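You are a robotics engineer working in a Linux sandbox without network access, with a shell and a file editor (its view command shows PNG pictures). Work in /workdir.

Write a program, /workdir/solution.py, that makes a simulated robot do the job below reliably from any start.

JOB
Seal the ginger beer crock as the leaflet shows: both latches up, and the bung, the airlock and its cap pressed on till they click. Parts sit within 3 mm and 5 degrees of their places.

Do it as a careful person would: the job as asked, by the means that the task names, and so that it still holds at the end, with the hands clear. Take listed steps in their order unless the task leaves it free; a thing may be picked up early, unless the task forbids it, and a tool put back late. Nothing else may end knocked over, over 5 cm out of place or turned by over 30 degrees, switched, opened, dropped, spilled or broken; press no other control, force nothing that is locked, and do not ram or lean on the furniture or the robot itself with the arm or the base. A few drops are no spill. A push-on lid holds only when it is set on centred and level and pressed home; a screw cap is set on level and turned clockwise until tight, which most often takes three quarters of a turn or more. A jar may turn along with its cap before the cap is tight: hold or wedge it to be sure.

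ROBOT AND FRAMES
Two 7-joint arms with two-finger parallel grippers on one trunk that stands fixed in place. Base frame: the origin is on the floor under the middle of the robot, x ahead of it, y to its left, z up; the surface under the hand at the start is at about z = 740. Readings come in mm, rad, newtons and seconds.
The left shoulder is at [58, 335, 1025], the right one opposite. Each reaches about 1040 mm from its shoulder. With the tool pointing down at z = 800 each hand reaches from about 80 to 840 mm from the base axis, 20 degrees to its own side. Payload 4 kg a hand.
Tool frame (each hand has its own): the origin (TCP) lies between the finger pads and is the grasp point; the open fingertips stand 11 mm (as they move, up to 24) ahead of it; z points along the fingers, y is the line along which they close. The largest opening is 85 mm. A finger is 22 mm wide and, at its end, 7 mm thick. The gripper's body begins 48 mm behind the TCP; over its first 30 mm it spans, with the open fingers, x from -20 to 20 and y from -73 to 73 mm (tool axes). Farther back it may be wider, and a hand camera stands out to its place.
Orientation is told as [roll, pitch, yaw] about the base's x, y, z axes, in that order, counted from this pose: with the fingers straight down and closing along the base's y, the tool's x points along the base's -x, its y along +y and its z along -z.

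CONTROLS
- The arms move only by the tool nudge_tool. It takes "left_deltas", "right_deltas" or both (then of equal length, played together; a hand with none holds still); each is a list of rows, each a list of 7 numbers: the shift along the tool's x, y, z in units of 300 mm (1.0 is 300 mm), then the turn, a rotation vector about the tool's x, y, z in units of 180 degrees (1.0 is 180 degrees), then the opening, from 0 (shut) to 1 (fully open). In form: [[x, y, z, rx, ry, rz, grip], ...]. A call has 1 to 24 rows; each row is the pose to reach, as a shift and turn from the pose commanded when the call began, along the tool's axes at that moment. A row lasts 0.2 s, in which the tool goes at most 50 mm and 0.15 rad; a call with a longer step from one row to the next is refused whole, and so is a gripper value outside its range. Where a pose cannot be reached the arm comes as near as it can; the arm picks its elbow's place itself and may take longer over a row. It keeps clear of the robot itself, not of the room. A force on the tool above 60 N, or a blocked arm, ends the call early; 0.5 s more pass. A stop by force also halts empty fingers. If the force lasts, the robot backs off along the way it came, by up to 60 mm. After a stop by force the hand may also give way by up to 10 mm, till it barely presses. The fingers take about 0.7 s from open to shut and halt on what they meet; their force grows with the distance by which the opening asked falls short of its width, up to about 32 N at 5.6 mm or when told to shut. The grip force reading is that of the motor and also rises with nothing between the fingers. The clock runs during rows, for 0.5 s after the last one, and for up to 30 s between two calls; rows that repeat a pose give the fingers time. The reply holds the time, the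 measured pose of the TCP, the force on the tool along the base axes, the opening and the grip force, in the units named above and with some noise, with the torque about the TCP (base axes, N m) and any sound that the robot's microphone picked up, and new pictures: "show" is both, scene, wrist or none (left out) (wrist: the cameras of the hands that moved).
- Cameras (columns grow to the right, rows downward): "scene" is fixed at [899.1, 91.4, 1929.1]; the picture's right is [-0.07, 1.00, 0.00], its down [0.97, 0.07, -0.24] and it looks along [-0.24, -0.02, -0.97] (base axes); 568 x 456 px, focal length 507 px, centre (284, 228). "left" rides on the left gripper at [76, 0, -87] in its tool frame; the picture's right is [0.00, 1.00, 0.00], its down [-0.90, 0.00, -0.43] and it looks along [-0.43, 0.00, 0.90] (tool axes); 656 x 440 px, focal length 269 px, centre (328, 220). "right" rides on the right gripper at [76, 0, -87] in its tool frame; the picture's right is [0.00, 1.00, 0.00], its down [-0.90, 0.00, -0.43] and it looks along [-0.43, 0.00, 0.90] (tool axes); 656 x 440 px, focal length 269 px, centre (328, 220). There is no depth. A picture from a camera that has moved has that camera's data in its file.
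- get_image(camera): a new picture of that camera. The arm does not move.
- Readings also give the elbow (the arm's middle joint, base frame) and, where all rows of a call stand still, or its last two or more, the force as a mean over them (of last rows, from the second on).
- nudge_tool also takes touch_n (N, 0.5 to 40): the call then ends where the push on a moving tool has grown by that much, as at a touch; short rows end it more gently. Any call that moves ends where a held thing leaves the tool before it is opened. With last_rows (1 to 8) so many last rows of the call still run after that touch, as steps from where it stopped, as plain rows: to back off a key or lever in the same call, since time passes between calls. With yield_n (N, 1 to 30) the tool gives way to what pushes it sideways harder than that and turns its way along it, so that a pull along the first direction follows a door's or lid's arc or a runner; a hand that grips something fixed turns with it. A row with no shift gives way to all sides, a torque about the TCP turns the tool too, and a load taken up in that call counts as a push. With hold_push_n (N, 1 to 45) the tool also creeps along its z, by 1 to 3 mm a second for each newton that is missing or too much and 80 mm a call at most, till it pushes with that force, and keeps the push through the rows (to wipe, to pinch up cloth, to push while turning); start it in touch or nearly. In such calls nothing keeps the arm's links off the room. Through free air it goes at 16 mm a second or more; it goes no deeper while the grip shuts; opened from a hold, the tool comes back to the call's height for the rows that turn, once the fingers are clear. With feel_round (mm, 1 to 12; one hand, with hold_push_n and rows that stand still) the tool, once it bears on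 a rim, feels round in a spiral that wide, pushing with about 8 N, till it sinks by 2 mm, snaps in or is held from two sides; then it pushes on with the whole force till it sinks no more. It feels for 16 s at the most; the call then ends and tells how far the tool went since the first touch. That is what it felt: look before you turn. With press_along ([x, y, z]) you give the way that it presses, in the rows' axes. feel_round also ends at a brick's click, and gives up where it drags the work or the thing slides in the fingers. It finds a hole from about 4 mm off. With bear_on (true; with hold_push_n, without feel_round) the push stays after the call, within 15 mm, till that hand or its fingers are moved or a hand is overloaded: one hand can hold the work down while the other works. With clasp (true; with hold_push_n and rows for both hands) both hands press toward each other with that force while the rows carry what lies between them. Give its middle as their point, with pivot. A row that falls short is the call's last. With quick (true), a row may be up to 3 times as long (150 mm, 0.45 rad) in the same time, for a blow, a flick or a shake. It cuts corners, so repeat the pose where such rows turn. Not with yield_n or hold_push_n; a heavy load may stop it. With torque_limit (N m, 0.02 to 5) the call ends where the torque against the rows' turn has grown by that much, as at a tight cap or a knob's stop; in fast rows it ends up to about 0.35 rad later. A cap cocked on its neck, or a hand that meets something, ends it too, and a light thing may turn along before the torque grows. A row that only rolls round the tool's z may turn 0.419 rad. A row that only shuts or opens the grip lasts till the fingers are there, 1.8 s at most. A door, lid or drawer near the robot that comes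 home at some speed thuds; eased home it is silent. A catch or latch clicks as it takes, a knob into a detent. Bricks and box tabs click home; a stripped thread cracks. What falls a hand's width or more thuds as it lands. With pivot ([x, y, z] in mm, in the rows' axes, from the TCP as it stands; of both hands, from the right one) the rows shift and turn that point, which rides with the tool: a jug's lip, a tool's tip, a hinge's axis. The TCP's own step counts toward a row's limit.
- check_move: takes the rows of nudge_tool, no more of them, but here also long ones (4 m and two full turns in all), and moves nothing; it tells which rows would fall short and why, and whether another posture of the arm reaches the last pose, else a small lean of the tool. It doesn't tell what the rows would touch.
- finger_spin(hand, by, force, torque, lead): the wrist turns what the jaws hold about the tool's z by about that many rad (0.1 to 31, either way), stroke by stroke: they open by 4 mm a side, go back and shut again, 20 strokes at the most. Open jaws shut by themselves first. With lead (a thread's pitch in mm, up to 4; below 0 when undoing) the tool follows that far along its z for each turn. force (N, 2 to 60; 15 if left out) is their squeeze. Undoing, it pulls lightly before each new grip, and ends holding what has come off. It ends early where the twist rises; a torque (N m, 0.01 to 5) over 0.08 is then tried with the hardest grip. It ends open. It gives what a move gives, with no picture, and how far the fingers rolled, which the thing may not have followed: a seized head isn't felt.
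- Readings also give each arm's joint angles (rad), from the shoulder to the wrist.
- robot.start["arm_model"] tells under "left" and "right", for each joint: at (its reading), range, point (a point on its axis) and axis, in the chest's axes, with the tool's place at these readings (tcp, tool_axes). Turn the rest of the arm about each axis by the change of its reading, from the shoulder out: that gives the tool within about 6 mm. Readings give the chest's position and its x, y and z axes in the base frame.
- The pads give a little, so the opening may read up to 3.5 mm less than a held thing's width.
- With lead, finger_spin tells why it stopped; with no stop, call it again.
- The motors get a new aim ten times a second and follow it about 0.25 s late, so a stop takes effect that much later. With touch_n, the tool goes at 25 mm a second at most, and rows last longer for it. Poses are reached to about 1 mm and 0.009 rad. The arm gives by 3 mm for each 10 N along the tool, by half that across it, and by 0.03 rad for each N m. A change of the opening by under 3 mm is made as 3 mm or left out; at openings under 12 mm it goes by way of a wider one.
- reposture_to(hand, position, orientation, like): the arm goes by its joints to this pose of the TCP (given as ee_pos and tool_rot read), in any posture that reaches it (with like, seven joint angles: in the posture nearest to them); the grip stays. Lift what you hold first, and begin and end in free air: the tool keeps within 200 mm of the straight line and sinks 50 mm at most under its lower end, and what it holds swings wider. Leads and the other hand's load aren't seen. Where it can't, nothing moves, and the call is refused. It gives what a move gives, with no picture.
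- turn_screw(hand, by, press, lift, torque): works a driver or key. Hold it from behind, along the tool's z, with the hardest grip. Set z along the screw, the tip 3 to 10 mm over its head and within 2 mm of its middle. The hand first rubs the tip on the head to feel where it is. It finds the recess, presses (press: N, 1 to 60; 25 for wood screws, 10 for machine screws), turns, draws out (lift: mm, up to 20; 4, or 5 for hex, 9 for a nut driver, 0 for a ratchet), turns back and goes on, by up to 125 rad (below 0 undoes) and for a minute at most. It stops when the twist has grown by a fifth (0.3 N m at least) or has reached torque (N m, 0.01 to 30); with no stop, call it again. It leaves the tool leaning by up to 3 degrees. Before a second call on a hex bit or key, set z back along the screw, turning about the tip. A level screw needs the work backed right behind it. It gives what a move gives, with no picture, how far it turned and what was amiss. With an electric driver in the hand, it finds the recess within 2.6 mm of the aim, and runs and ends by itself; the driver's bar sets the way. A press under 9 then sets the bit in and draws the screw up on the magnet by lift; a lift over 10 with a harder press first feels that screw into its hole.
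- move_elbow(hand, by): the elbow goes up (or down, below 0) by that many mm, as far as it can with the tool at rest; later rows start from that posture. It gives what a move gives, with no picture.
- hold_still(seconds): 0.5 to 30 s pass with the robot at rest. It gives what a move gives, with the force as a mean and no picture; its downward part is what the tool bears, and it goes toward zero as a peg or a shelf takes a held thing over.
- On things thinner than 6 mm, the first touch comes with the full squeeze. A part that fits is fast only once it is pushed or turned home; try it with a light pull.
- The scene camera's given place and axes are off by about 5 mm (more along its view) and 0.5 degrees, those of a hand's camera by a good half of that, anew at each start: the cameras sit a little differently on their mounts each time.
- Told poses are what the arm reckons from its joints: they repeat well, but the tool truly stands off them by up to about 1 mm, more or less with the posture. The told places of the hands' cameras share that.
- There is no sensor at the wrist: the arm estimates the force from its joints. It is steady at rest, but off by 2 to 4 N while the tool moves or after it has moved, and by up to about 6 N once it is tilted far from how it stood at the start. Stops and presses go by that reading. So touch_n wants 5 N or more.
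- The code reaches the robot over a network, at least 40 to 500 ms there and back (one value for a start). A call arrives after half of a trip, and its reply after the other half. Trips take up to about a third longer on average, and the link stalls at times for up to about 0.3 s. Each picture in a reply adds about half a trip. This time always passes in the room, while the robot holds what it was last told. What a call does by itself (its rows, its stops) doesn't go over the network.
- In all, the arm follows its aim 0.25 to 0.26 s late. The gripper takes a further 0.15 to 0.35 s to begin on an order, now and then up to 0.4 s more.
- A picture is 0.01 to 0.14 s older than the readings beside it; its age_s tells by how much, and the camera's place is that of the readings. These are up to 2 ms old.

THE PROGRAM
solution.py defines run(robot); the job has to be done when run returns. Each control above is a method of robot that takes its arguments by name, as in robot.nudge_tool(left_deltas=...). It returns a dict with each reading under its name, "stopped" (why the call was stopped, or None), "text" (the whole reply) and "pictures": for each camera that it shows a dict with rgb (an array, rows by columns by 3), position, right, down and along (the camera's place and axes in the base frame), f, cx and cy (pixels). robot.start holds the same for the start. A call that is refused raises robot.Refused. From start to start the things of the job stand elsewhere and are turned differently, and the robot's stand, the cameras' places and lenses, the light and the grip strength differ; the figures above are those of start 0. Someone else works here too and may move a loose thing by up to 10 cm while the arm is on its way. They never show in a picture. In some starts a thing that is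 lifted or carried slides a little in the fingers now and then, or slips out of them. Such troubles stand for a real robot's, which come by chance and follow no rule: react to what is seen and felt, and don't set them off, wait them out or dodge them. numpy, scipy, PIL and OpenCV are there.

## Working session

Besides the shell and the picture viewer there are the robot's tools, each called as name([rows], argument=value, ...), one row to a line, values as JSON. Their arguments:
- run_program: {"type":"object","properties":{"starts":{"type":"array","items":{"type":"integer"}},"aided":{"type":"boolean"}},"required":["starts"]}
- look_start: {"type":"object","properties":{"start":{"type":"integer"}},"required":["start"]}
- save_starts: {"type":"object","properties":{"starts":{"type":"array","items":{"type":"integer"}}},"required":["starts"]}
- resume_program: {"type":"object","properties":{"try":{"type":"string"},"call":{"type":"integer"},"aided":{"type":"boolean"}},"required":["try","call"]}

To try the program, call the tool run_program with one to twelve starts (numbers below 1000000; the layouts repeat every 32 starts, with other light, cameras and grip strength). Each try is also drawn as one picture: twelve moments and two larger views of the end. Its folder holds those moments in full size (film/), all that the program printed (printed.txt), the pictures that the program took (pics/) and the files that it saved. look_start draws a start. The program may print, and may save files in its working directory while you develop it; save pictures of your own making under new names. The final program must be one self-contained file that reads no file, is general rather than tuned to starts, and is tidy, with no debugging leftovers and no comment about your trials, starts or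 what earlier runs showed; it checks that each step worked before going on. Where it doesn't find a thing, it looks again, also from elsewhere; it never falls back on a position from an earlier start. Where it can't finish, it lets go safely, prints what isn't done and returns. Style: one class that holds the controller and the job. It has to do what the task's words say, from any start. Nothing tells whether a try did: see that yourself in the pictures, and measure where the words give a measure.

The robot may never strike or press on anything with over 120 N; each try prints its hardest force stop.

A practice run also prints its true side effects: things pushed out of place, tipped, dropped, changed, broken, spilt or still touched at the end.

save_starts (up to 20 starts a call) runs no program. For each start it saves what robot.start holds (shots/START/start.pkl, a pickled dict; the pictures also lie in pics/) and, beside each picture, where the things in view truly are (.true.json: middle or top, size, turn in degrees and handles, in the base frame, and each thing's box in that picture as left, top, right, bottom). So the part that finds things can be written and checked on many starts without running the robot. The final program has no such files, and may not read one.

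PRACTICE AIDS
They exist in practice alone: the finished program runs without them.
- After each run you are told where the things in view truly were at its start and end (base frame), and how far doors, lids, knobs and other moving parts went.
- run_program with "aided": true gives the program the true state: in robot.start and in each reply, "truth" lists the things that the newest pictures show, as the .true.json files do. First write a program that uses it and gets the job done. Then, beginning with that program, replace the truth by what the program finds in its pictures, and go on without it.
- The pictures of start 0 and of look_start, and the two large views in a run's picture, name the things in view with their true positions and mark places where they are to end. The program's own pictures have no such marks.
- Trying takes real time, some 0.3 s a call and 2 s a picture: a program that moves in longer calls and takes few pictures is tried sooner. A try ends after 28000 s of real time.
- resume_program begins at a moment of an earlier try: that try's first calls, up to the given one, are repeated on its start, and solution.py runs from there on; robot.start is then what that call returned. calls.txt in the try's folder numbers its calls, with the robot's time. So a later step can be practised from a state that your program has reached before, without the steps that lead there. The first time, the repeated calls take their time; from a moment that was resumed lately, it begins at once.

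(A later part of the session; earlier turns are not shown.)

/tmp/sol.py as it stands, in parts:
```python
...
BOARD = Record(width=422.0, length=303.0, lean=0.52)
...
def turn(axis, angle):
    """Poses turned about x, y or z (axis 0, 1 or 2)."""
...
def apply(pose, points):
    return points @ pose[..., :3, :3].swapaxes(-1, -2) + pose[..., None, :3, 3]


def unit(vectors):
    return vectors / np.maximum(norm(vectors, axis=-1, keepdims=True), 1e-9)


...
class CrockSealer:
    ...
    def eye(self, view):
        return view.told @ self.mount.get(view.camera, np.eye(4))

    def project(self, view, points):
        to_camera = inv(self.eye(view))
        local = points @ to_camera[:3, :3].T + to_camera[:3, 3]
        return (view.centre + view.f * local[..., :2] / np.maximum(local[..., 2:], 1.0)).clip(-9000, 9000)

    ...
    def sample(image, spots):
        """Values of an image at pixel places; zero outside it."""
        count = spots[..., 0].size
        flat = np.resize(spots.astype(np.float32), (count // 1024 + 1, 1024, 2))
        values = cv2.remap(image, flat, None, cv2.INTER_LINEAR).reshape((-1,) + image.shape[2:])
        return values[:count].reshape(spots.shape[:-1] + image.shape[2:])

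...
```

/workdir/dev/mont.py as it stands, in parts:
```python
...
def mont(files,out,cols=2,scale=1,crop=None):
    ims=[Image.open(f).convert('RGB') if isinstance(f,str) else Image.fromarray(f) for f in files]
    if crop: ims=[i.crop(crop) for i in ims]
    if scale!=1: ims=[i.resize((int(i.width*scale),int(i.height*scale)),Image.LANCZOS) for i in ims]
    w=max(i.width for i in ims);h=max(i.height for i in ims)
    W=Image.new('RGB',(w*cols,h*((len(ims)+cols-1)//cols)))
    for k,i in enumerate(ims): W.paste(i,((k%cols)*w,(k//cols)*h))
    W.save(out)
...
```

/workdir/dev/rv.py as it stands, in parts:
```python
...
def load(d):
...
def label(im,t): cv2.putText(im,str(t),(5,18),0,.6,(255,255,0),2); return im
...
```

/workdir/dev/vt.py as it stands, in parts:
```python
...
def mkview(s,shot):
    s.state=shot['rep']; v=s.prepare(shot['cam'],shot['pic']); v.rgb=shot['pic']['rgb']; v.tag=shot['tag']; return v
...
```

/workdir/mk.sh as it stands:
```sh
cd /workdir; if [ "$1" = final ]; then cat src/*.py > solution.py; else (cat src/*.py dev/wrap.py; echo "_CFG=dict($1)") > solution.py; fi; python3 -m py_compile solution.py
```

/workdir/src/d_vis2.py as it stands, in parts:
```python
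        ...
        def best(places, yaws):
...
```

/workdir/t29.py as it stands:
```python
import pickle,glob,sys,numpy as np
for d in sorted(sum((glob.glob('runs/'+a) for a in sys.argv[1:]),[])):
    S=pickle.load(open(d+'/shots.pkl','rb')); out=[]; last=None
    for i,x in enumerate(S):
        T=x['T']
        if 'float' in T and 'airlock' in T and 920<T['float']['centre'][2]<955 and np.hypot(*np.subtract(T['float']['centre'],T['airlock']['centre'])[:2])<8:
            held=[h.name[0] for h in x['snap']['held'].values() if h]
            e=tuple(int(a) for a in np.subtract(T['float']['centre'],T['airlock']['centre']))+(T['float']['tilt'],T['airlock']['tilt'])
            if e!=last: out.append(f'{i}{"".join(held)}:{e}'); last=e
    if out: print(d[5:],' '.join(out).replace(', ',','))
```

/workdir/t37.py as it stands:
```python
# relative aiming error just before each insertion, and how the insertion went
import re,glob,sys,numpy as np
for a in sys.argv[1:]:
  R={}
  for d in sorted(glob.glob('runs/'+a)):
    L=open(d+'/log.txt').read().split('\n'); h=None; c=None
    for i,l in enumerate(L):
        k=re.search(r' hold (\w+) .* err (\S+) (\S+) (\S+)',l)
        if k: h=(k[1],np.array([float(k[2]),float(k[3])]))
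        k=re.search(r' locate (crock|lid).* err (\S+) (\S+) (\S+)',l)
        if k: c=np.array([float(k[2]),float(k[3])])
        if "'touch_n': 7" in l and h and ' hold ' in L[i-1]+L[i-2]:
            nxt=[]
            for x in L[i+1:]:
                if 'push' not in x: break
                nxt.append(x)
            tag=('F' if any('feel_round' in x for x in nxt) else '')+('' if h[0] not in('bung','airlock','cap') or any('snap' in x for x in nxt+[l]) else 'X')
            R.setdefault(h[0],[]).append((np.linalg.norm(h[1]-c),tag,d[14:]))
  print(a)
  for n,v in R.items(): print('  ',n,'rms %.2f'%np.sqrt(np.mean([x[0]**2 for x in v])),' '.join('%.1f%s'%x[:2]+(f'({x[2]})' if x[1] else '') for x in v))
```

run_program(starts=[64,65,66,67,68,69,70,71,72,73,74,75], aided=true)

```text
start 64: the program ran to its end; ended at 361 s after 213 calls; force stops 0; side effects: none; picture: runs/036_start64/film.png
truly, at the start (base frame, mm): stoneware crock middle [687.0, 41.0, 799.0], turned -57.0 degrees; sealing ring middle [642.0, 502.0, 756.0], turned 60.0 degrees; crock lid middle [629.0, -319.0, 757.0], turned 106.0 degrees; airlock float middle [615.0, 301.0, 787.0], turned 104.0 degrees; rubber bung middle [664.0, 313.0, 783.0], turned 104.0 degrees; airlock middle [487.0, 99.0, 757.0], turned 45.0 degrees; airlock cap middle [572.0, 290.0, 776.0], turned 104.0 degrees; leaflet middle [308.0, 71.0, 873.0], turned 91.0 degrees; left crock latch middle [620.0, 146.0, 821.0], turned to 100.0 degrees (shut 0.0, open 100.0); wooden parts block middle [591.0, 295.0, 754.0], turned 104.0 degrees; right crock latch middle [754.0, -64.0, 821.0], turned to 100.0 degrees (shut 0.0, open 100.0)
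truly, at the end (base frame, mm): stoneware crock middle [688.0, 38.0, 799.0], turned -58.0 degrees; sealing ring middle [687.0, 37.0, 848.0], turned -30.0 degrees; crock lid middle [688.0, 39.0, 869.0], turned 150.0 degrees; airlock middle [689.0, 38.0, 914.0], turned -159.0 degrees; airlock cap middle [689.0, 38.0, 946.0], turned 44.0 degrees; leaflet middle [308.0, 71.0, 873.0], turned 91.0 degrees; left crock latch middle [641.0, 113.0, 859.0], turned to -0.0 degrees (shut 0.0, open 100.0); wooden parts block middle [591.0, 294.0, 754.0], turned 104.0 degrees
truly, parts that move: left crock latch turns from 0 (shut) to 100 (open) degrees: 100 at the start, -0 to 100 on the way, -0 at the end; right crock latch turns from 0 (shut) to 100 (open) degrees: 100 at the start, -0 to 100 on the way, -0 at the end
The crock is sealed.

start 65: the program ran to its end; ended at 368 s after 220 calls; force stops 0; side effects: none; picture: runs/036_start65/film.png
truly, at the start (base frame, mm): stoneware crock middle [603.0, 56.0, 799.0], turned -2.0 degrees; sealing ring middle [687.0, -477.0, 756.0], turned -74.0 degrees; crock lid middle [609.0, 299.0, 757.0], turned -131.0 degrees; airlock float middle [771.0, -270.0, 787.0], turned -82.0 degrees; rubber bung middle [721.0, -278.0, 783.0], turned -82.0 degrees; airlock middle [699.0, -92.0, 757.0], turned 22.0 degrees; airlock cap middle [815.0, -264.0, 776.0], turned -82.0 degrees; left crock latch middle [478.0, 60.0, 821.0], turned to 100.0 degrees (shut 0.0, open 100.0); wooden parts block middle [795.0, -267.0, 754.0], turned -82.0 degrees; right crock latch middle [728.0, 52.0, 821.0], turned to 100.0 degrees (shut 0.0, open 100.0); wooden cross rest middle [687.0, -477.0, 746.0], turned -74.0 degrees
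truly, at the end (base frame, mm): stoneware crock middle [606.0, 59.0, 799.0], turned -2.0 degrees; sealing ring middle [605.0, 59.0, 848.0], turned 17.0 degrees; crock lid middle [607.0, 60.0, 869.0], turned -177.0 degrees; rubber bung middle [607.0, 60.0, 886.0], turned -46.0 degrees; airlock middle [607.0, 59.0, 914.0], turned -76.0 degrees; airlock cap middle [608.0, 59.0, 946.0], turned -52.0 degrees; left crock latch middle [517.0, 62.0, 859.0], turned to -0.0 degrees (shut 0.0, open 100.0)
truly, parts that move: left crock latch turns from 0 (shut) to 100 (open) degrees: 100 at the start, -0 to 100 on the way, -0 at the end; right crock latch turns from 0 (shut) to 100 (open) degrees: 100 at the start, -0 to 100 on the way, -0 at the end
The crock is sealed.

start 66: the program ran to its end; ended at 360 s after 243 calls; force stops 0; side effects: none; picture: runs/036_start66/film.png
truly, at the start (base frame, mm): stoneware crock middle [599.0, 51.0, 799.0], turned 33.0 degrees; sealing ring middle [761.0, -387.0, 756.0], turned -96.0 degrees; crock lid middle [619.0, 324.0, 757.0], turned -152.0 degrees; airlock float middle [630.0, -140.0, 787.0], turned -93.0 degrees; rubber bung middle [580.0, -137.0, 783.0], turned -93.0 degrees; airlock middle [816.0, -2.0, 757.0], turned 39.0 degrees; airlock cap middle [675.0, -143.0, 776.0], turned -93.0 degrees; left crock latch middle [494.0, -17.0, 821.0], turned to 100.0 degrees (shut 0.0, open 100.0); wooden parts block middle [655.0, -141.0, 754.0], turned -93.0 degrees; right crock latch middle [704.0, 118.0, 821.0], turned to 100.0 degrees (shut 0.0, open 100.0); wooden cross rest middle [761.0, -387.0, 746.0], turned -96.0 degrees
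truly, at the end (base frame, mm): stoneware crock middle [599.0, 51.0, 799.0], turned 33.0 degrees; crock lid middle [599.0, 52.0, 869.0], turned 164.0 degrees; airlock float middle [600.0, 52.0, 925.0], turned -80.0 degrees; rubber bung middle [599.0, 52.0, 886.0], turned -78.0 degrees; airlock middle [599.0, 52.0, 914.0], turned -104.0 degrees; airlock cap middle [599.0, 52.0, 946.0], turned -79.0 degrees; left crock latch middle [525.0, 2.0, 859.0], turned to -0.0 degrees (shut 0.0, open 100.0)
truly, parts that move: left crock latch turns from 0 (shut) to 100 (open) degrees: 100 at the start, -0 to 100 on the way, -0 at the end; right crock latch turns from 0 (shut) to 100 (open) degrees: 100 at the start, -0 to 100 on the way, -0 at the end
The crock is sealed.

start 67: the program ran to its end; ended at 464 s after 270 calls; force stops 0; side effects: none; picture: runs/036_start67/film.png
truly, at the start (base frame, mm): stoneware crock middle [544.0, 29.0, 799.0], turned 144.0 degrees; sealing ring middle [602.0, -363.0, 756.0], turned -118.0 degrees; crock lid middle [696.0, 313.0, 757.0], turned -162.0 degrees; airlock float middle [677.0, -153.0, 787.0], turned -92.0 degrees; rubber bung middle [627.0, -151.0, 783.0], turned -92.0 degrees; airlock middle [837.0, -264.0, 757.0], turned -127.0 degrees; airlock cap middle [722.0, -154.0, 776.0], turned -92.0 degrees; right crock latch middle [443.0, 102.0, 821.0], turned to 100.0 degrees (shut 0.0, open 100.0); left crock latch middle [645.0, -44.0, 821.0], turned to 100.0 degrees (shut 0.0, open 100.0); wooden parts block middle [702.0, -154.0, 754.0], turned -92.0 degrees; wooden cross rest middle [602.0, -363.0, 746.0], turned -118.0 degrees
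truly, at the end (base frame, mm): stoneware crock middle [544.0, 27.0, 799.0], turned 144.0 degrees; sealing ring middle [545.0, 27.0, 848.0], turned -83.0 degrees; crock lid middle [544.0, 26.0, 869.0], turned 169.0 degrees; airlock middle [544.0, 26.0, 914.0], turned 121.0 degrees; airlock cap middle [545.0, 26.0, 946.0], turned -62.0 degrees; right crock latch middle [472.0, 79.0, 859.0], turned to -0.0 degrees (shut 0.0, open 100.0)
truly, parts that move: right crock latch turns from 0 (shut) to 100 (open) degrees: 100 at the start, -0 to 100 on the way, -0 at the end; left crock latch turns from 0 (shut) to 100 (open) degrees: 100 at the start, -0 to 100 on the way, -0 at the end
ring: the ring has slipped out
The crock is sealed.

start 68: the program ran to its end; ended at 408 s after 239 calls; force stops 0; side effects: none; picture: runs/036_start68/film.png
truly, at the start (base frame, mm): stoneware crock middle [578.0, 25.0, 799.0], turned -146.0 degrees; sealing ring middle [665.0, -329.0, 756.0], turned -99.0 degrees; crock lid middle [570.0, 271.0, 757.0], turned 168.0 degrees; airlock float middle [667.0, -153.0, 787.0], turned -94.0 degrees; rubber bung middle [617.0, -150.0, 783.0], turned -94.0 degrees; airlock middle [906.0, -283.0, 757.0], turned -92.0 degrees; airlock cap middle [712.0, -156.0, 776.0], turned -94.0 degrees; right crock latch middle [475.0, -44.0, 821.0], turned to 100.0 degrees (shut 0.0, open 100.0); wooden parts block middle [692.0, -155.0, 754.0], turned -94.0 degrees; left crock latch middle [682.0, 94.0, 821.0], turned to 100.0 degrees (shut 0.0, open 100.0); wooden cross rest middle [665.0, -329.0, 746.0], turned -99.0 degrees
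truly, at the end (base frame, mm): stoneware crock middle [579.0, 24.0, 799.0], turned -146.0 degrees; sealing ring middle [579.0, 24.0, 848.0], turned -66.0 degrees; crock lid middle [580.0, 24.0, 869.0], turned 124.0 degrees; airlock float middle [579.0, 23.0, 925.0], turned -79.0 degrees; rubber bung middle [580.0, 24.0, 886.0], turned -78.0 degrees; airlock middle [580.0, 24.0, 914.0], turned -166.0 degrees; airlock cap middle [580.0, 25.0, 946.0], turned -64.0 degrees; right crock latch middle [506.0, -26.0, 859.0], turned to -0.0 degrees (shut 0.0, open 100.0)
truly, parts that move: right crock latch turns from 0 (shut) to 100 (open) degrees: 100 at the start, -0 to 100 on the way, -0 at the end; left crock latch turns from 0 (shut) to 100 (open) degrees: 100 at the start, -0 to 100 on the way, -0 at the end
The crock is sealed.

start 69: the program ran to its end; ended at 352 s after 216 calls; force stops 0; side effects: none; picture: runs/036_start69/film.png
truly, at the start (base frame, mm): stoneware crock middle [595.0, -17.0, 799.0], turned -104.0 degrees; sealing ring middle [700.0, 458.0, 756.0], turned 60.0 degrees; crock lid middle [674.0, -275.0, 757.0], turned -81.0 degrees; airlock float middle [705.0, 216.0, 787.0], turned 128.0 degrees; rubber bung middle [745.0, 247.0, 783.0], turned 128.0 degrees; airlock middle [523.0, 218.0, 757.0], turned -50.0 degrees; airlock cap middle [669.0, 189.0, 776.0], turned 128.0 degrees; left crock latch middle [624.0, 104.0, 821.0], turned to 100.0 degrees (shut 0.0, open 100.0); right crock latch middle [565.0, -138.0, 821.0], turned to 100.0 degrees (shut 0.0, open 100.0); leaflet middle [347.0, 70.0, 873.0], turned 89.0 degrees; wooden parts block middle [685.0, 201.0, 754.0], turned 128.0 degrees; wooden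 cross rest middle [700.0, 458.0, 746.0], turned 60.0 degrees
truly, at the end (base frame, mm): stoneware crock middle [597.0, -17.0, 799.0], turned -103.0 degrees; crock lid middle [598.0, -17.0, 869.0], turned -65.0 degrees; rubber bung middle [598.0, -17.0, 886.0], turned 95.0 degrees; airlock middle [598.0, -17.0, 914.0], turned 106.0 degrees; airlock cap middle [598.0, -17.0, 946.0], turned 113.0 degrees; leaflet middle [347.0, 70.0, 873.0], turned 89.0 degrees; right crock latch middle [577.0, -103.0, 859.0], turned to -0.0 degrees (shut 0.0, open 100.0); left crock latch middle [617.0, 70.0, 859.0], turned to -0.0 degrees (shut 0.0, open 100.0)
truly, parts that move: left crock latch turns from 0 (shut) to 100 (open) degrees: 100 at the start, -0 to 100 on the way, -0 at the end; right crock latch turns from 0 (shut) to 100 (open) degrees: 100 at the start, -0 to 100 on the way, -0 at the end
The crock is sealed.

start 70: the program ran to its end; ended at 337 s after 234 calls; force stops 0; side effects: none; picture: runs/036_start70/film.png
truly, at the start (base frame, mm): stoneware crock middle [589.0, 12.0, 799.0], turned 55.0 degrees; sealing ring middle [741.0, -394.0, 756.0], turned -101.0 degrees; crock lid middle [680.0, 354.0, 757.0], turned -46.0 degrees; airlock float middle [749.0, -198.0, 787.0], turned -106.0 degrees; rubber bung middle [701.0, -184.0, 783.0], turned -106.0 degrees; airlock middle [583.0, -198.0, 757.0], turned -49.0 degrees; airlock cap middle [792.0, -211.0, 776.0], turned -106.0 degrees; left crock latch middle [517.0, -89.0, 821.0], turned to 100.0 degrees (shut 0.0, open 100.0); right crock latch middle [661.0, 114.0, 821.0], turned to 100.0 degrees (shut 0.0, open 100.0)
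truly, at the end (base frame, mm): stoneware crock middle [591.0, 11.0, 799.0], turned 55.0 degrees; sealing ring middle [590.0, 11.0, 848.0], turned -67.0 degrees; crock lid middle [592.0, 11.0, 869.0], turned -91.0 degrees; airlock float middle [593.0, 13.0, 925.0], turned -79.0 degrees; rubber bung middle [592.0, 12.0, 886.0], turned -93.0 degrees; airlock middle [593.0, 12.0, 914.0], turned 165.0 degrees; airlock cap middle [593.0, 12.0, 946.0], turned -75.0 degrees; left crock latch middle [539.0, -61.0, 859.0], turned to -0.0 degrees (shut 0.0, open 100.0); right crock latch middle [642.0, 84.0, 859.0], turned to -0.0 degrees (shut 0.0, open 100.0)
truly, parts that move: left crock latch turns from 0 (shut) to 100 (open) degrees: 100 at the start, -0 to 100 on the way, -0 at the end; right crock latch turns from 0 (shut) to 100 (open) degrees: 100 at the start, -0 to 100 on the way, -0 at the end
The crock is sealed.

start 71: the program ran to its end; ended at 343 s after 219 calls; force stops 0; side effects: none; picture: runs/036_start71/film.png
truly, at the start (base frame, mm): stoneware crock middle [544.0, -174.0, 799.0], turned 144.0 degrees; sealing ring middle [691.0, -556.0, 756.0], turned -104.0 degrees; crock lid middle [577.0, 176.0, 757.0], turned -18.0 degrees; airlock float middle [652.0, -348.0, 787.0], turned -92.0 degrees; rubber bung middle [602.0, -346.0, 783.0], turned -92.0 degrees; airlock middle [741.0, -227.0, 757.0], turned -126.0 degrees; airlock cap middle [697.0, -349.0, 776.0], turned -92.0 degrees; right crock latch middle [442.0, -101.0, 821.0], turned to 100.0 degrees (shut 0.0, open 100.0); left crock latch middle [645.0, -246.0, 821.0], turned to 100.0 degrees (shut 0.0, open 100.0); wooden parts block middle [677.0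, -348.0, 754.0], turned -92.0 degrees; wooden cross rest middle [691.0, -556.0, 746.0], turned -104.0 degrees
truly, at the end (base frame, mm): stoneware crock middle [543.0, -176.0, 799.0], turned 144.0 degrees; sealing ring middle [542.0, -176.0, 848.0], turned -46.0 degrees; crock lid middle [544.0, -177.0, 869.0], turned -63.0 degrees; airlock middle [544.0, -177.0, 914.0], turned 104.0 degrees; airlock cap middle [544.0, -177.0, 946.0], turned -78.0 degrees; right crock latch middle [471.0, -123.0, 859.0], turned to -0.0 degrees (shut 0.0, open 100.0); left crock latch middle [615.0, -228.0, 859.0], turned to -0.0 degrees (shut 0.0, open 100.0)
truly, parts that move: right crock latch turns from 0 (shut) to 100 (open) degrees: 100 at the start, -0 to 100 on the way, -0 at the end; left crock latch turns from 0 (shut) to 100 (open) degrees: 100 at the start, -0 to 100 on the way, -0 at the end
The crock is sealed.

start 72: the program ran to its end; ended at 382 s after 237 calls; force stops 0; side effects: none; picture: runs/036_start72/film.png
truly, at the start (base frame, mm): stoneware crock middle [583.0, -132.0, 799.0], turned 82.0 degrees; sealing ring middle [737.0, -508.0, 756.0], turned -82.0 degrees; crock lid middle [637.0, 222.0, 757.0], turned 169.0 degrees; airlock float middle [721.0, -299.0, 787.0], turned -102.0 degrees; rubber bung middle [672.0, -289.0, 783.0], turned -102.0 degrees; airlock middle [773.0, -137.0, 757.0], turned -67.0 degrees; airlock cap middle [765.0, -308.0, 776.0], turned -102.0 degrees; left crock latch middle [566.0, -256.0, 821.0], turned to 100.0 degrees (shut 0.0, open 100.0); right crock latch middle [600.0, -9.0, 821.0], turned to 100.0 degrees (shut 0.0, open 100.0); wooden parts block middle [746.0, -304.0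, 754.0], turned -102.0 degrees
truly, at the end (base frame, mm): stoneware crock middle [584.0, -133.0, 799.0], turned 82.0 degrees; sealing ring middle [584.0, -132.0, 848.0], turned -39.0 degrees; crock lid middle [585.0, -133.0, 869.0], turned 108.0 degrees; airlock middle [586.0, -133.0, 914.0], turned -180.0 degrees; airlock cap middle [586.0, -133.0, 946.0], turned -87.0 degrees; left crock latch middle [572.0, -221.0, 859.0], turned to -0.0 degrees (shut 0.0, open 100.0); right crock latch middle [596.0, -45.0, 859.0], turned to -0.0 degrees (shut 0.0, open 100.0)
truly, parts that move: left crock latch turns from 0 (shut) to 100 (open) degrees: 100 at the start, -0 to 100 on the way, -0 at the end; right crock latch turns from 0 (shut) to 100 (open) degrees: 100 at the start, -0 to 100 on the way, -0 at the end
The crock is sealed.

start 73: the program ran to its end; ended at 383 s after 216 calls; force stops 0; side effects: none; picture: runs/036_start73/film.png
truly, at the start (base frame, mm): stoneware crock middle [659.0, 140.0, 799.0], turned 101.0 degrees; sealing ring middle [792.0, -237.0, 756.0], turned -99.0 degrees; crock lid middle [681.0, 459.0, 757.0], turned 71.0 degrees; airlock float middle [571.0, -43.0, 787.0], turned -89.0 degrees; rubber bung middle [521.0, -44.0, 783.0], turned -89.0 degrees; airlock middle [501.0, -164.0, 757.0], turned 137.0 degrees; airlock cap middle [616.0, -42.0, 776.0], turned -89.0 degrees; right crock latch middle [635.0, 262.0, 821.0], turned to 100.0 degrees (shut 0.0, open 100.0); wooden parts block middle [596.0, -43.0, 754.0], turned -89.0 degrees; left crock latch middle [684.0, 18.0, 821.0], turned to 100.0 degrees (shut 0.0, open 100.0)
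truly, at the end (base frame, mm): stoneware crock middle [662.0, 140.0, 799.0], turned 100.0 degrees; sealing ring middle [661.0, 141.0, 848.0], turned -57.0 degrees; crock lid middle [662.0, 139.0, 869.0], turned 24.0 degrees; rubber bung middle [662.0, 139.0, 886.0], turned -57.0 degrees; airlock middle [662.0, 139.0, 914.0], turned -91.0 degrees; airlock cap middle [663.0, 139.0, 946.0], turned -74.0 degrees; right crock latch middle [647.0, 227.0, 859.0], turned to -0.0 degrees (shut 0.0, open 100.0)
truly, parts that move: right crock latch turns from 0 (shut) to 100 (open) degrees: 100 at the start, -0 to 100 on the way, -0 at the end; left crock latch turns from 0 (shut) to 100 (open) degrees: 100 at the start, -0 to 100 on the way, -0 at the end
The crock is sealed.

start 74: the program ran to its end; ended at 294 s after 213 calls; force stops 0; side effects: none; picture: runs/036_start74/film.png
truly, at the start (base frame, mm): stoneware crock middle [598.0, -37.0, 799.0], turned -15.0 degrees; sealing ring middle [558.0, -514.0, 756.0], turned -117.0 degrees; crock lid middle [592.0, 270.0, 757.0], turned -138.0 degrees; airlock float middle [628.0, -269.0, 787.0], turned -128.0 degrees; rubber bung middle [589.0, -238.0, 783.0], turned -128.0 degrees; airlock middle [707.0, -331.0, 783.0], turned -128.0 degrees; airlock cap middle [664.0, -297.0, 776.0], turned -128.0 degrees; left crock latch middle [478.0, -4.0, 821.0], turned to 100.0 degrees (shut 0.0, open 100.0); right crock latch middle [718.0, -71.0, 821.0], turned to 100.0 degrees (shut 0.0, open 100.0); wooden parts block middle [648.0, -285.0, 754.0], turned -128.0 degrees
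truly, at the end (base frame, mm): stoneware crock middle [597.0, -38.0, 799.0], turned -16.0 degrees; sealing ring middle [597.0, -37.0, 848.0], turned -49.0 degrees; crock lid middle [599.0, -38.0, 869.0], turned 173.0 degrees; airlock middle [599.0, -38.0, 914.0], turned -106.0 degrees; airlock cap middle [599.0, -38.0, 946.0], turned -98.0 degrees; left crock latch middle [512.0, -13.0, 859.0], turned to -0.0 degrees (shut 0.0, open 100.0)
truly, parts that move: left crock latch turns from 0 (shut) to 100 (open) degrees: 100 at the start, -0 to 100 on the way, -0 at the end; right crock latch turns from 0 (shut) to 100 (open) degrees: 100 at the start, -0 to 100 on the way, -0 at the end
The crock is sealed.

start 75: the program ran to its end; ended at 426 s after 241 calls; force stops 0; side effects: none; picture: runs/036_start75/film.png
truly, at the start (base frame, mm): stoneware crock middle [672.0, -64.0, 799.0], turned -80.0 degrees; sealing ring middle [751.0, -508.0, 756.0], turned -100.0 degrees; crock lid middle [624.0, 179.0, 757.0], turned -119.0 degrees; airlock float middle [824.0, -312.0, 787.0], turned -75.0 degrees; rubber bung middle [776.0, -325.0, 783.0], turned -75.0 degrees; airlock middle [648.0, -242.0, 757.0], turned -33.0 degrees; airlock cap middle [868.0, -301.0, 776.0], turned -75.0 degrees; left crock latch middle [651.0, 58.0, 821.0], turned to 100.0 degrees (shut 0.0, open 100.0); right crock latch middle [694.0, -187.0, 821.0], turned to 100.0 degrees (shut 0.0, open 100.0)
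truly, at the end (base frame, mm): stoneware crock middle [674.0, -65.0, 799.0], turned -82.0 degrees; crock lid middle [673.0, -65.0, 869.0], turned -161.0 degrees; rubber bung middle [673.0, -65.0, 886.0], turned -42.0 degrees; airlock middle [673.0, -65.0, 914.0], turned 136.0 degrees; airlock cap middle [673.0, -65.0, 946.0], turned -45.0 degrees; right crock latch middle [686.0, -153.0, 859.0], turned to -0.0 degrees (shut 0.0, open 100.0)
truly, parts that move: left crock latch turns from 0 (shut) to 100 (open) degrees: 100 at the start, -0 to 100 on the way, -0 at the end; right crock latch turns from 0 (shut) to 100 (open) degrees: 100 at the start, -0 to 100 on the way, -0 at the end
lid: the lid isn't where it was
The crock is sealed.
```

```bash
cd /workdir; python3 t37.py '036_*' | cut -c1-150; python3 t29.py '036_*' | awk '{print $1,$NF}' | tr '\n' ' '; cat > t39.py <<'EOF'
# leaflets, rectified
from dev.rv import *
I=[]
for d in sorted(glob.glob('runs/036_*'))+sorted(glob.glob('runs/033_*')):
    start,S=load(d[5:]); s,_=at(start,S,8); s.mount={}; P=s.things['leaflet']@m.turn(0,np.pi/2-m.BOARD.lean); best=None
    for k in range(6):
        v=mkview(s,S[k]); u,w=np.meshgrid(np.linspace(-211,211,300),np.linspace(303,0,215)); pts=m.apply(P,np.stack([u,w,0*u],-1).reshape(-1,3))
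        sp=s.project(v,pts).reshape(215,300,2); fr=s.sample(v.free,sp).mean(); eye=s.eye(v)[:3,3]; c=pts.mean(0)
        q=fr**3*max(m.unit(eye-c)@P[:3,2],0)*(v.f/np.linalg.norm(eye-c))**2
        if best is None or q>best[0]: best=(q,s.sample(np.float32(S[k]['pic']['rgb']),sp).astype(np.uint8))
    I.append(label(np.ascontiguousarray(best[1]),d[-2:]))
mont(I,'m.png',6,1)
EOF
OMP_NUM_THREADS=1 python3 t39.py; sh mk.sh "drop=('ring','airlock'),seed=3,f=(0.2,1)"
```

```text
036_*
   ring rms 1.11 1.6 1.0 0.9 0.9 0.4 1.5 0.3 0.1 2.0 0.4 1.7 0.4
   lid rms 1.37 1.1 1.2 1.0 1.8 1.0 0.4 0.6 1.5 0.8 0.7 2.0 2.5
   bung rms 1.60 1.8 1.0 2.4 1.9 0.7 0.4 2.6X(70) 1.7 0.6 1.8 1.2 1.3X(75)
   airlock rms 0.88 1.2 0.8 1.2 0.3 0.8 0.8 0.8 1.5 0.6 0.9 0.2 0.5
   float rms 0.93 1.3 1.2 1.3 0.2 0.5 0.2 0.4 0.7 1.0 0.7 0.5 1.7
   cap rms 1.36 2.1 0.1 0.6 1.0 1.2 0.9 2.3 1.2 1.4 1.5 0.7 1.6
036_start64 65:(1,-2,11,1,1) 036_start65 58:(1,0,11,0,0) 036_start66 71:(1,0,11,0,0) 036_start67 80:(0,1,11,1,1) 036_start68 71:(-1,-1,11,0,0) 036_start69 58:(0,1,11,0,0) 036_start70 68:(0,1,11,1,1) 036_start71 58:(1,1,11,0,0) 036_start72 71:(1,0,11,1,1) 036_start73 65:(1,0,11,0,0) 036_start74 58:(0,0,11,0,0) 036_start75 66:(0,1,11,0,0) 
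```

View /workdir/m.png

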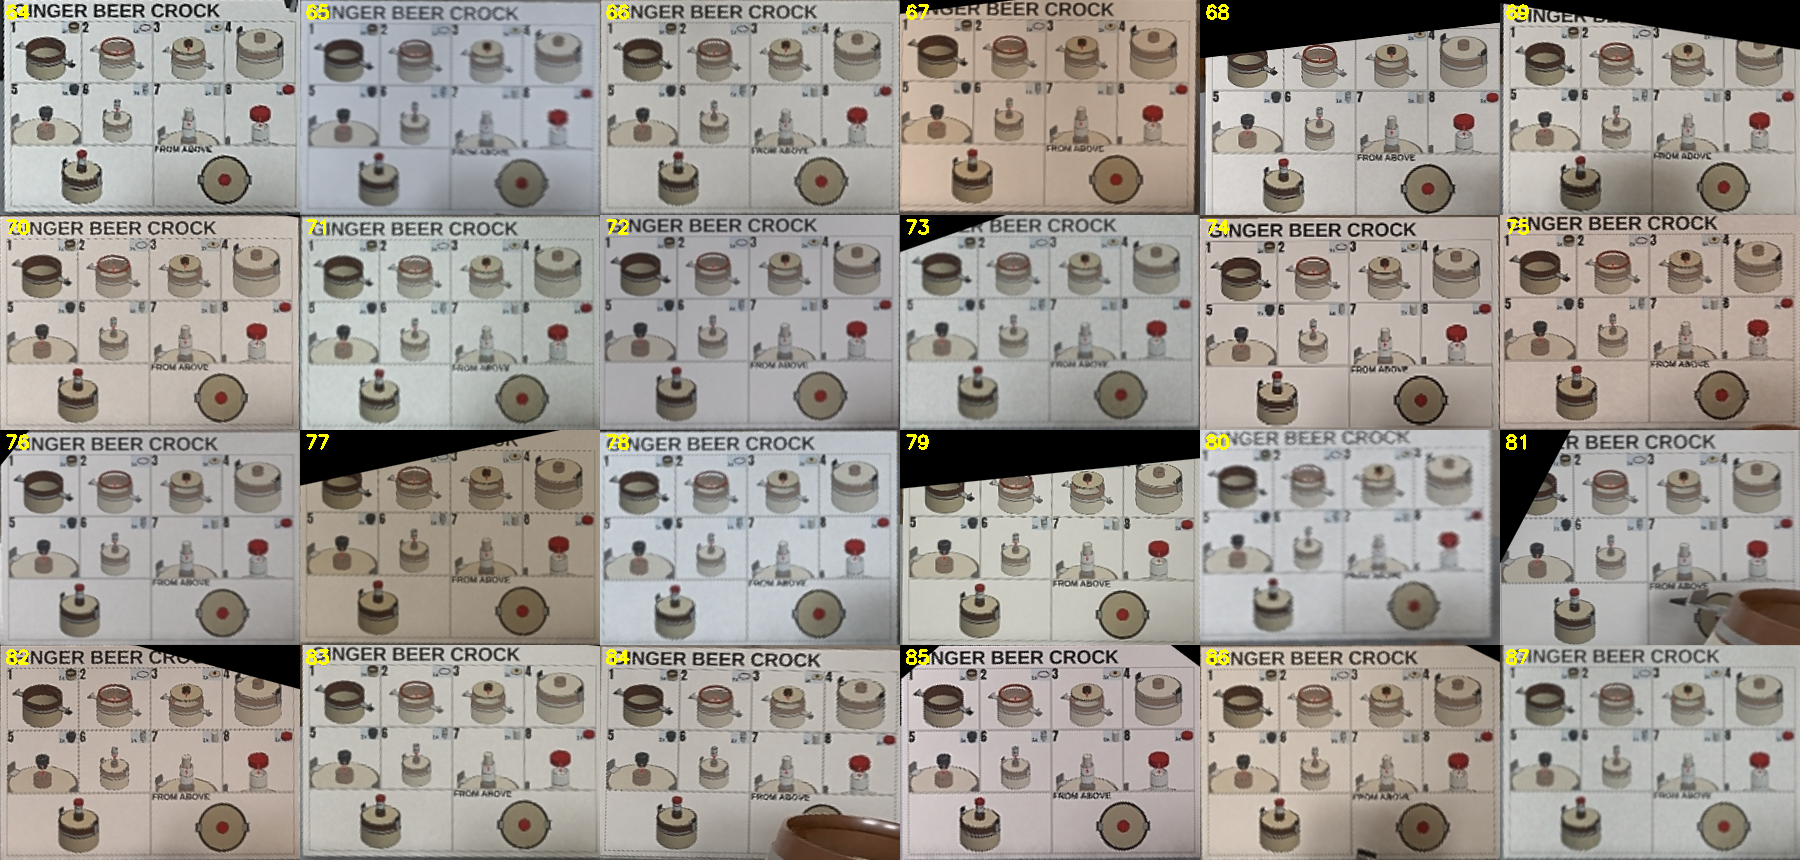

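run_program(starts=[88,89,90,91,92,93,94,95], aided=true)

```text
start 88: the program ran to its end; ended at 437 s after 265 calls; force stops 0; side effects: none; picture: runs/037_start88/film.png
truly, at the start (base frame, mm): stoneware crock middle [613.0, -69.0, 799.0], turned 72.0 degrees; sealing ring middle [790.0, -504.0, 756.0], turned -86.0 degrees; crock lid middle [586.0, 165.0, 757.0], turned -174.0 degrees; airlock float middle [618.0, -265.0, 787.0], turned -108.0 degrees; rubber bung middle [571.0, -249.0, 783.0], turned -108.0 degrees; airlock middle [832.0, -224.0, 757.0], turned -144.0 degrees; airlock cap middle [661.0, -279.0, 776.0], turned -108.0 degrees; right crock latch middle [652.0, 50.0, 821.0], turned to 100.0 degrees (shut 0.0, open 100.0); left crock latch middle [574.0, -187.0, 821.0], turned to 100.0 degrees (shut 0.0, open 100.0); wooden parts block middle [642.0, -273.0, 754.0], turned -108.0 degrees
truly, at the end (base frame, mm): stoneware crock middle [615.0, -69.0, 799.0], turned 73.0 degrees; sealing ring middle [615.0, -70.0, 848.0], turned -14.0 degrees; crock lid middle [616.0, -69.0, 869.0], turned 172.0 degrees; airlock float middle [618.0, -67.0, 925.0], turned -96.0 degrees; rubber bung middle [616.0, -69.0, 886.0], turned -80.0 degrees; airlock middle [616.0, -69.0, 914.0], turned -134.0 degrees; airlock cap middle [617.0, -69.0, 946.0], turned -93.0 degrees; left crock latch middle [589.0, -154.0, 859.0], turned to -0.0 degrees (shut 0.0, open 100.0)
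truly, parts that move: right crock latch turns from 0 (shut) to 100 (open) degrees: 100 at the start, -0 to 100 on the way, -0 at the end; left crock latch turns from 0 (shut) to 100 (open) degrees: 100 at the start, -0 to 100 on the way, -0 at the end
ring: let fall for practice
airlock: let fall for practice
The crock is sealed.

start 89: the program ran to its end; ended at 556 s after 300 calls; force stops 0; side effects: none; picture: runs/037_start89/film.png
truly, at the start (base frame, mm): stoneware crock middle [652.0, -90.0, 799.0], turned 169.0 degrees; sealing ring middle [699.0, -455.0, 756.0], turned -75.0 degrees; crock lid middle [636.0, 245.0, 757.0], turned 66.0 degrees; airlock float middle [671.0, -256.0, 787.0], turned -87.0 degrees; rubber bung middle [621.0, -258.0, 783.0], turned -87.0 degrees; airlock middle [827.0, -83.0, 757.0], turned -103.0 degrees; airlock cap middle [716.0, -254.0, 776.0], turned -87.0 degrees; right crock latch middle [530.0, -67.0, 821.0], turned to 100.0 degrees (shut 0.0, open 100.0); wooden parts block middle [696.0, -255.0, 754.0], turned -87.0 degrees; wooden cross rest middle [699.0, -455.0, 746.0], turned -75.0 degrees; left crock latch middle [775.0, -113.0, 821.0], turned to 100.0 degrees (shut 0.0, open 100.0)
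truly, at the end (base frame, mm): stoneware crock middle [653.0, -90.0, 799.0], turned 169.0 degrees; sealing ring middle [654.0, -91.0, 848.0], turned -12.0 degrees; crock lid middle [652.0, -90.0, 869.0], turned 19.0 degrees; airlock float middle [652.0, -89.0, 925.0], turned -70.0 degrees; rubber bung middle [652.0, -90.0, 886.0], turned -73.0 degrees; airlock middle [653.0, -90.0, 914.0], turned 44.0 degrees; airlock cap middle [653.0, -90.0, 946.0], turned -72.0 degrees; right crock latch middle [566.0, -73.0, 859.0], turned to -0.0 degrees (shut 0.0, open 100.0)
truly, parts that move: right crock latch turns from 0 (shut) to 100 (open) degrees: 100 at the start, -0 to 100 on the way, -0 at the end; left crock latch turns from 0 (shut) to 100 (open) degrees: 100 at the start, -0 to 100 on the way, -0 at the end
ring: let fall for practice
airlock: let fall for practice
The crock is sealed.

start 90: the program ran to its end; ended at 502 s after 301 calls; force stops 0; side effects: none; picture: runs/037_start90/film.png
truly, at the start (base frame, mm): stoneware crock middle [563.0, -21.0, 799.0], turned 62.0 degrees; sealing ring middle [615.0, -402.0, 756.0], turned -81.0 degrees; crock lid middle [473.0, 306.0, 757.0], turned 8.0 degrees; airlock float middle [695.0, -220.0, 787.0], turned -88.0 degrees; rubber bung middle [645.0, -222.0, 783.0], turned -88.0 degrees; airlock middle [771.0, -324.0, 757.0], turned -99.0 degrees; airlock cap middle [740.0, -219.0, 776.0], turned -88.0 degrees; left crock latch middle [505.0, -131.0, 821.0], turned to 100.0 degrees (shut 0.0, open 100.0); right crock latch middle [621.0, 90.0, 821.0], turned to 100.0 degrees (shut 0.0, open 100.0); wooden parts block middle [720.0, -219.0, 754.0], turned -88.0 degrees
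truly, at the end (base frame, mm): stoneware crock middle [564.0, -21.0, 799.0], turned 63.0 degrees; sealing ring middle [566.0, -21.0, 848.0], turned 64.0 degrees; crock lid middle [563.0, -21.0, 869.0], turned -52.0 degrees; airlock float middle [564.0, -19.0, 925.0], turned -79.0 degrees; rubber bung middle [563.0, -21.0, 886.0], turned -71.0 degrees; airlock middle [563.0, -20.0, 914.0], turned -45.0 degrees; airlock cap middle [564.0, -20.0, 946.0], turned -73.0 degrees; left crock latch middle [524.0, -100.0, 859.0], turned to -0.0 degrees (shut 0.0, open 100.0); right crock latch middle [604.0, 58.0, 859.0], turned to -0.0 degrees (shut 0.0, open 100.0)
truly, parts that move: left crock latch turns from 0 (shut) to 100 (open) degrees: 100 at the start, -0 to 100 on the way, -0 at the end; right crock latch turns from 0 (shut) to 100 (open) degrees: 100 at the start, -0 to 100 on the way, -0 at the end
ring: let fall for practice
ring: stopped (right hand): the held thing left the tool; the commanded pose is now the measured one
airlock: let fall for practice
The crock is sealed.

start 91: the program ran to its end; ended at 583 s after 349 calls; force stops 0; side effects: none; picture: runs/037_start91/film.png
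truly, at the start (base frame, mm): stoneware crock middle [650.0, -111.0, 799.0], turned -24.0 degrees; sealing ring middle [802.0, -524.0, 756.0], turned -119.0 degrees; crock lid middle [738.0, 202.0, 757.0], turned 87.0 degrees; airlock float middle [584.0, -311.0, 787.0], turned -95.0 degrees; rubber bung middle [534.0, -306.0, 783.0], turned -95.0 degrees; airlock middle [546.0, -480.0, 757.0], turned 49.0 degrees; airlock cap middle [628.0, -314.0, 776.0], turned -95.0 degrees; wooden parts block middle [608.0, -313.0, 754.0], turned -95.0 degrees; left crock latch middle [536.0, -61.0, 821.0], turned to 100.0 degrees (shut 0.0, open 100.0); right crock latch middle [764.0, -161.0, 821.0], turned to 100.0 degrees (shut 0.0, open 100.0)
truly, at the end (base frame, mm): stoneware crock middle [651.0, -110.0, 799.0], turned -24.0 degrees; crock lid middle [653.0, -110.0, 869.0], turned 42.0 degrees; rubber bung middle [653.0, -110.0, 886.0], turned -84.0 degrees; airlock middle [654.0, -110.0, 914.0], turned 119.0 degrees; airlock cap middle [654.0, -110.0, 946.0], turned -170.0 degrees; left crock latch middle [570.0, -74.0, 859.0], turned to -0.0 degrees (shut 0.0, open 100.0); wooden parts block middle [609.0, -313.0, 754.0], turned -95.0 degrees
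truly, parts that move: left crock latch turns from 0 (shut) to 100 (open) degrees: 100 at the start, -0 to 100 on the way, -0 at the end; right crock latch turns from 0 (shut) to 100 (open) degrees: 100 at the start, -0 to 100 on the way, -0 at the end
ring: let fall for practice
airlock: let fall for practice
cap: the fingers missed the cap
The crock is sealed.

start 92: the program ran to its end; ended at 1201 s after 430 calls; force stops 0; side effects: airlock on the floor; picture: runs/037_start92/film.png
truly, at the start (base frame, mm): stoneware crock middle [581.0, -111.0, 799.0], turned -69.0 degrees; sealing ring middle [613.0, -482.0, 756.0], turned -105.0 degrees; crock lid middle [632.0, 172.0, 757.0], turned 110.0 degrees; airlock float middle [498.0, -305.0, 787.0], turned -102.0 degrees; rubber bung middle [449.0, -295.0, 783.0], turned -102.0 degrees; airlock middle [776.0, -472.0, 757.0], turned -170.0 degrees; airlock cap middle [542.0, -314.0, 776.0], turned -102.0 degrees; left crock latch middle [535.0, 5.0, 821.0], turned to 100.0 degrees (shut 0.0, open 100.0); right crock latch middle [626.0, -227.0, 821.0], turned to 100.0 degrees (shut 0.0, open 100.0); wooden parts block middle [523.0, -310.0, 754.0], turned -102.0 degrees; wooden cross rest middle [613.0, -482.0, 746.0], turned -105.0 degrees
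truly, at the end (base frame, mm): stoneware crock middle [579.0, -112.0, 799.0], turned -68.0 degrees; sealing ring middle [580.0, -111.0, 848.0], turned -57.0 degrees; crock lid middle [579.0, -112.0, 869.0], turned 50.0 degrees; airlock float middle [384.0, 50.0, 758.0], turned -162.0 degrees; rubber bung middle [579.0, -112.0, 886.0], turned -87.0 degrees; airlock cap middle [542.0, -314.0, 776.0], turned -102.0 degrees; right crock latch middle [613.0, -194.0, 859.0], turned to -0.0 degrees (shut 0.0, open 100.0); wooden parts block middle [523.0, -310.0, 754.0], turned -102.0 degrees; left crock latch middle [545.0, -29.0, 859.0], turned to -0.0 degrees (shut 0.0, open 100.0)
truly, parts that move: left crock latch turns from 0 (shut) to 100 (open) degrees: 100 at the start, -0 to 100 on the way, -0 at the end; right crock latch turns from 0 (shut) to 100 (open) degrees: 100 at the start, -0 to 100 on the way, -0 at the end
ring: let fall for practice
lid: the fingers missed the lid
airlock: let fall for practice
airlock: the airlock doesn't go in
airlock: the airlock isn't where it was
airlock: the airlock is out of reach
airlock: the airlock isn't to be seen
airlock: the airlock isn't to be seen
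airlock: the airlock isn't to be seen
Not done: airlock, float, cap.

start 93: the program ran to its end; ended at 1021 s after 392 calls; force stops 0; side effects: airlock on the floor; picture: runs/037_start93/film.png
truly, at the start (base frame, mm): stoneware crock middle [609.0, -94.0, 799.0], turned 39.0 degrees; sealing ring middle [710.0, -539.0, 756.0], turned -66.0 degrees; crock lid middle [758.0, 186.0, 757.0], turned 78.0 degrees; airlock float middle [711.0, -341.0, 787.0], turned -81.0 degrees; rubber bung middle [662.0, -349.0, 783.0], turned -81.0 degrees; airlock middle [989.0, -408.0, 757.0], turned -17.0 degrees; airlock cap middle [756.0, -334.0, 776.0], turned -81.0 degrees; left crock latch middle [512.0, -172.0, 821.0], turned to 100.0 degrees (shut 0.0, open 100.0); right crock latch middle [706.0, -15.0, 821.0], turned to 100.0 degrees (shut 0.0, open 100.0); wooden parts block middle [736.0, -337.0, 754.0], turned -81.0 degrees; wooden cross rest middle [710.0, -539.0, 746.0], turned -66.0 degrees
truly, at the end (base frame, mm): stoneware crock middle [610.0, -94.0, 799.0], turned 40.0 degrees; crock lid middle [609.0, -94.0, 869.0], turned 34.0 degrees; airlock float middle [711.0, -341.0, 787.0], turned -82.0 degrees; rubber bung middle [610.0, -94.0, 886.0], turned -55.0 degrees; airlock cap middle [756.0, -334.0, 776.0], turned -82.0 degrees; left crock latch middle [542.0, -151.0, 859.0], turned to -0.0 degrees (shut 0.0, open 100.0)
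truly, parts that move: left crock latch turns from 0 (shut) to 100 (open) degrees: 100 at the start, -0 to 100 on the way, -0 at the end; right crock latch turns from 0 (shut) to 100 (open) degrees: 100 at the start, -0 to 100 on the way, -0 at the end
ring: let fall for practice
airlock: let fall for practice
airlock: the airlock isn't where it was
airlock: the airlock isn't to be seen
airlock: the airlock isn't to be seen
airlock: the airlock isn't to be seen
airlock: the airlock isn't to be seen
airlock: the airlock is out of reach
Not done: airlock, float, cap.

start 94: the program ran to its end; ended at 774 s after 396 calls; force stops 0; side effects: none; picture: runs/037_start94/film.png
truly, at the start (base frame, mm): stoneware crock middle [617.0, 21.0, 799.0], turned 123.0 degrees; sealing ring middle [695.0, -344.0, 756.0], turned -88.0 degrees; crock lid middle [732.0, 312.0, 757.0], turned 25.0 degrees; airlock float middle [768.0, -166.0, 787.0], turned -92.0 degrees; rubber bung middle [718.0, -165.0, 783.0], turned -92.0 degrees; airlock middle [815.0, 62.0, 757.0], turned 76.0 degrees; airlock cap middle [813.0, -168.0, 776.0], turned -92.0 degrees; right crock latch middle [548.0, 125.0, 821.0], turned to 100.0 degrees (shut 0.0, open 100.0); left crock latch middle [686.0, -83.0, 821.0], turned to 100.0 degrees (shut 0.0, open 100.0)
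truly, at the end (base frame, mm): stoneware crock middle [618.0, 18.0, 799.0], turned 124.0 degrees; sealing ring middle [619.0, 17.0, 848.0], turned -2.0 degrees; crock lid middle [619.0, 17.0, 869.0], turned 11.0 degrees; airlock float middle [620.0, 17.0, 925.0], turned -80.0 degrees; rubber bung middle [619.0, 17.0, 886.0], turned -78.0 degrees; airlock middle [619.0, 17.0, 914.0], turned 30.0 degrees; airlock cap middle [619.0, 17.0, 946.0], turned -77.0 degrees; right crock latch middle [568.0, 91.0, 859.0], turned to -0.0 degrees (shut 0.0, open 100.0)
truly, parts that move: right crock latch turns from 0 (shut) to 100 (open) degrees: 100 at the start, -0 to 100 on the way, -0 at the end; left crock latch turns from 0 (shut) to 100 (open) degrees: 100 at the start, -0 to 100 on the way, -0 at the end
ring: let fall for practice
airlock: the airlock isn't where it was
airlock: the airlock is out of reach
airlock: the airlock is out of reach
airlock: the airlock is out of reach
airlock: let fall for practice
The crock is sealed.

start 95: the program ran to its end; ended at 773 s after 351 calls; force stops 0; side effects: none; picture: runs/037_start95/film.png
truly, at the start (base frame, mm): stoneware crock middle [567.0, -65.0, 799.0], turned -121.0 degrees; sealing ring middle [613.0, -446.0, 756.0], turned -84.0 degrees; crock lid middle [688.0, 247.0, 757.0], turned 58.0 degrees; airlock float middle [657.0, -286.0, 787.0], turned -88.0 degrees; rubber bung middle [607.0, -287.0, 783.0], turned -88.0 degrees; airlock middle [784.0, -7.0, 757.0], turned 5.0 degrees; airlock cap middle [702.0, -284.0, 776.0], turned -88.0 degrees; left crock latch middle [631.0, 42.0, 821.0], turned to 100.0 degrees (shut 0.0, open 100.0); right crock latch middle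 [503.0, -172.0, 821.0], turned to 100.0 degrees (shut 0.0, open 100.0); wooden parts block middle [682.0, -285.0, 754.0], turned -88.0 degrees; wooden cross rest middle [613.0, -446.0, 746.0], turned -84.0 degrees
truly, at the end (base frame, mm): stoneware crock middle [569.0, -61.0, 799.0], turned -120.0 degrees; sealing ring middle [567.0, -61.0, 848.0], turned -5.0 degrees; crock lid middle [571.0, -61.0, 869.0], turned 14.0 degrees; airlock middle [571.0, -61.0, 914.0], turned -30.0 degrees; airlock cap middle [571.0, -60.0, 946.0], turned -58.0 degrees; right crock latch middle [524.0, -138.0, 859.0], turned to -0.0 degrees (shut 0.0, open 100.0)
truly, parts that move: left crock latch turns from 0 (shut) to 100 (open) degrees: 100 at the start, -0 to 100 on the way, -0 at the end; right crock latch turns from 0 (shut) to 100 (open) degrees: 100 at the start, -0 to 100 on the way, -0 at the end
ring: let fall for practice
airlock: let fall for practice
The crock is sealed.
```

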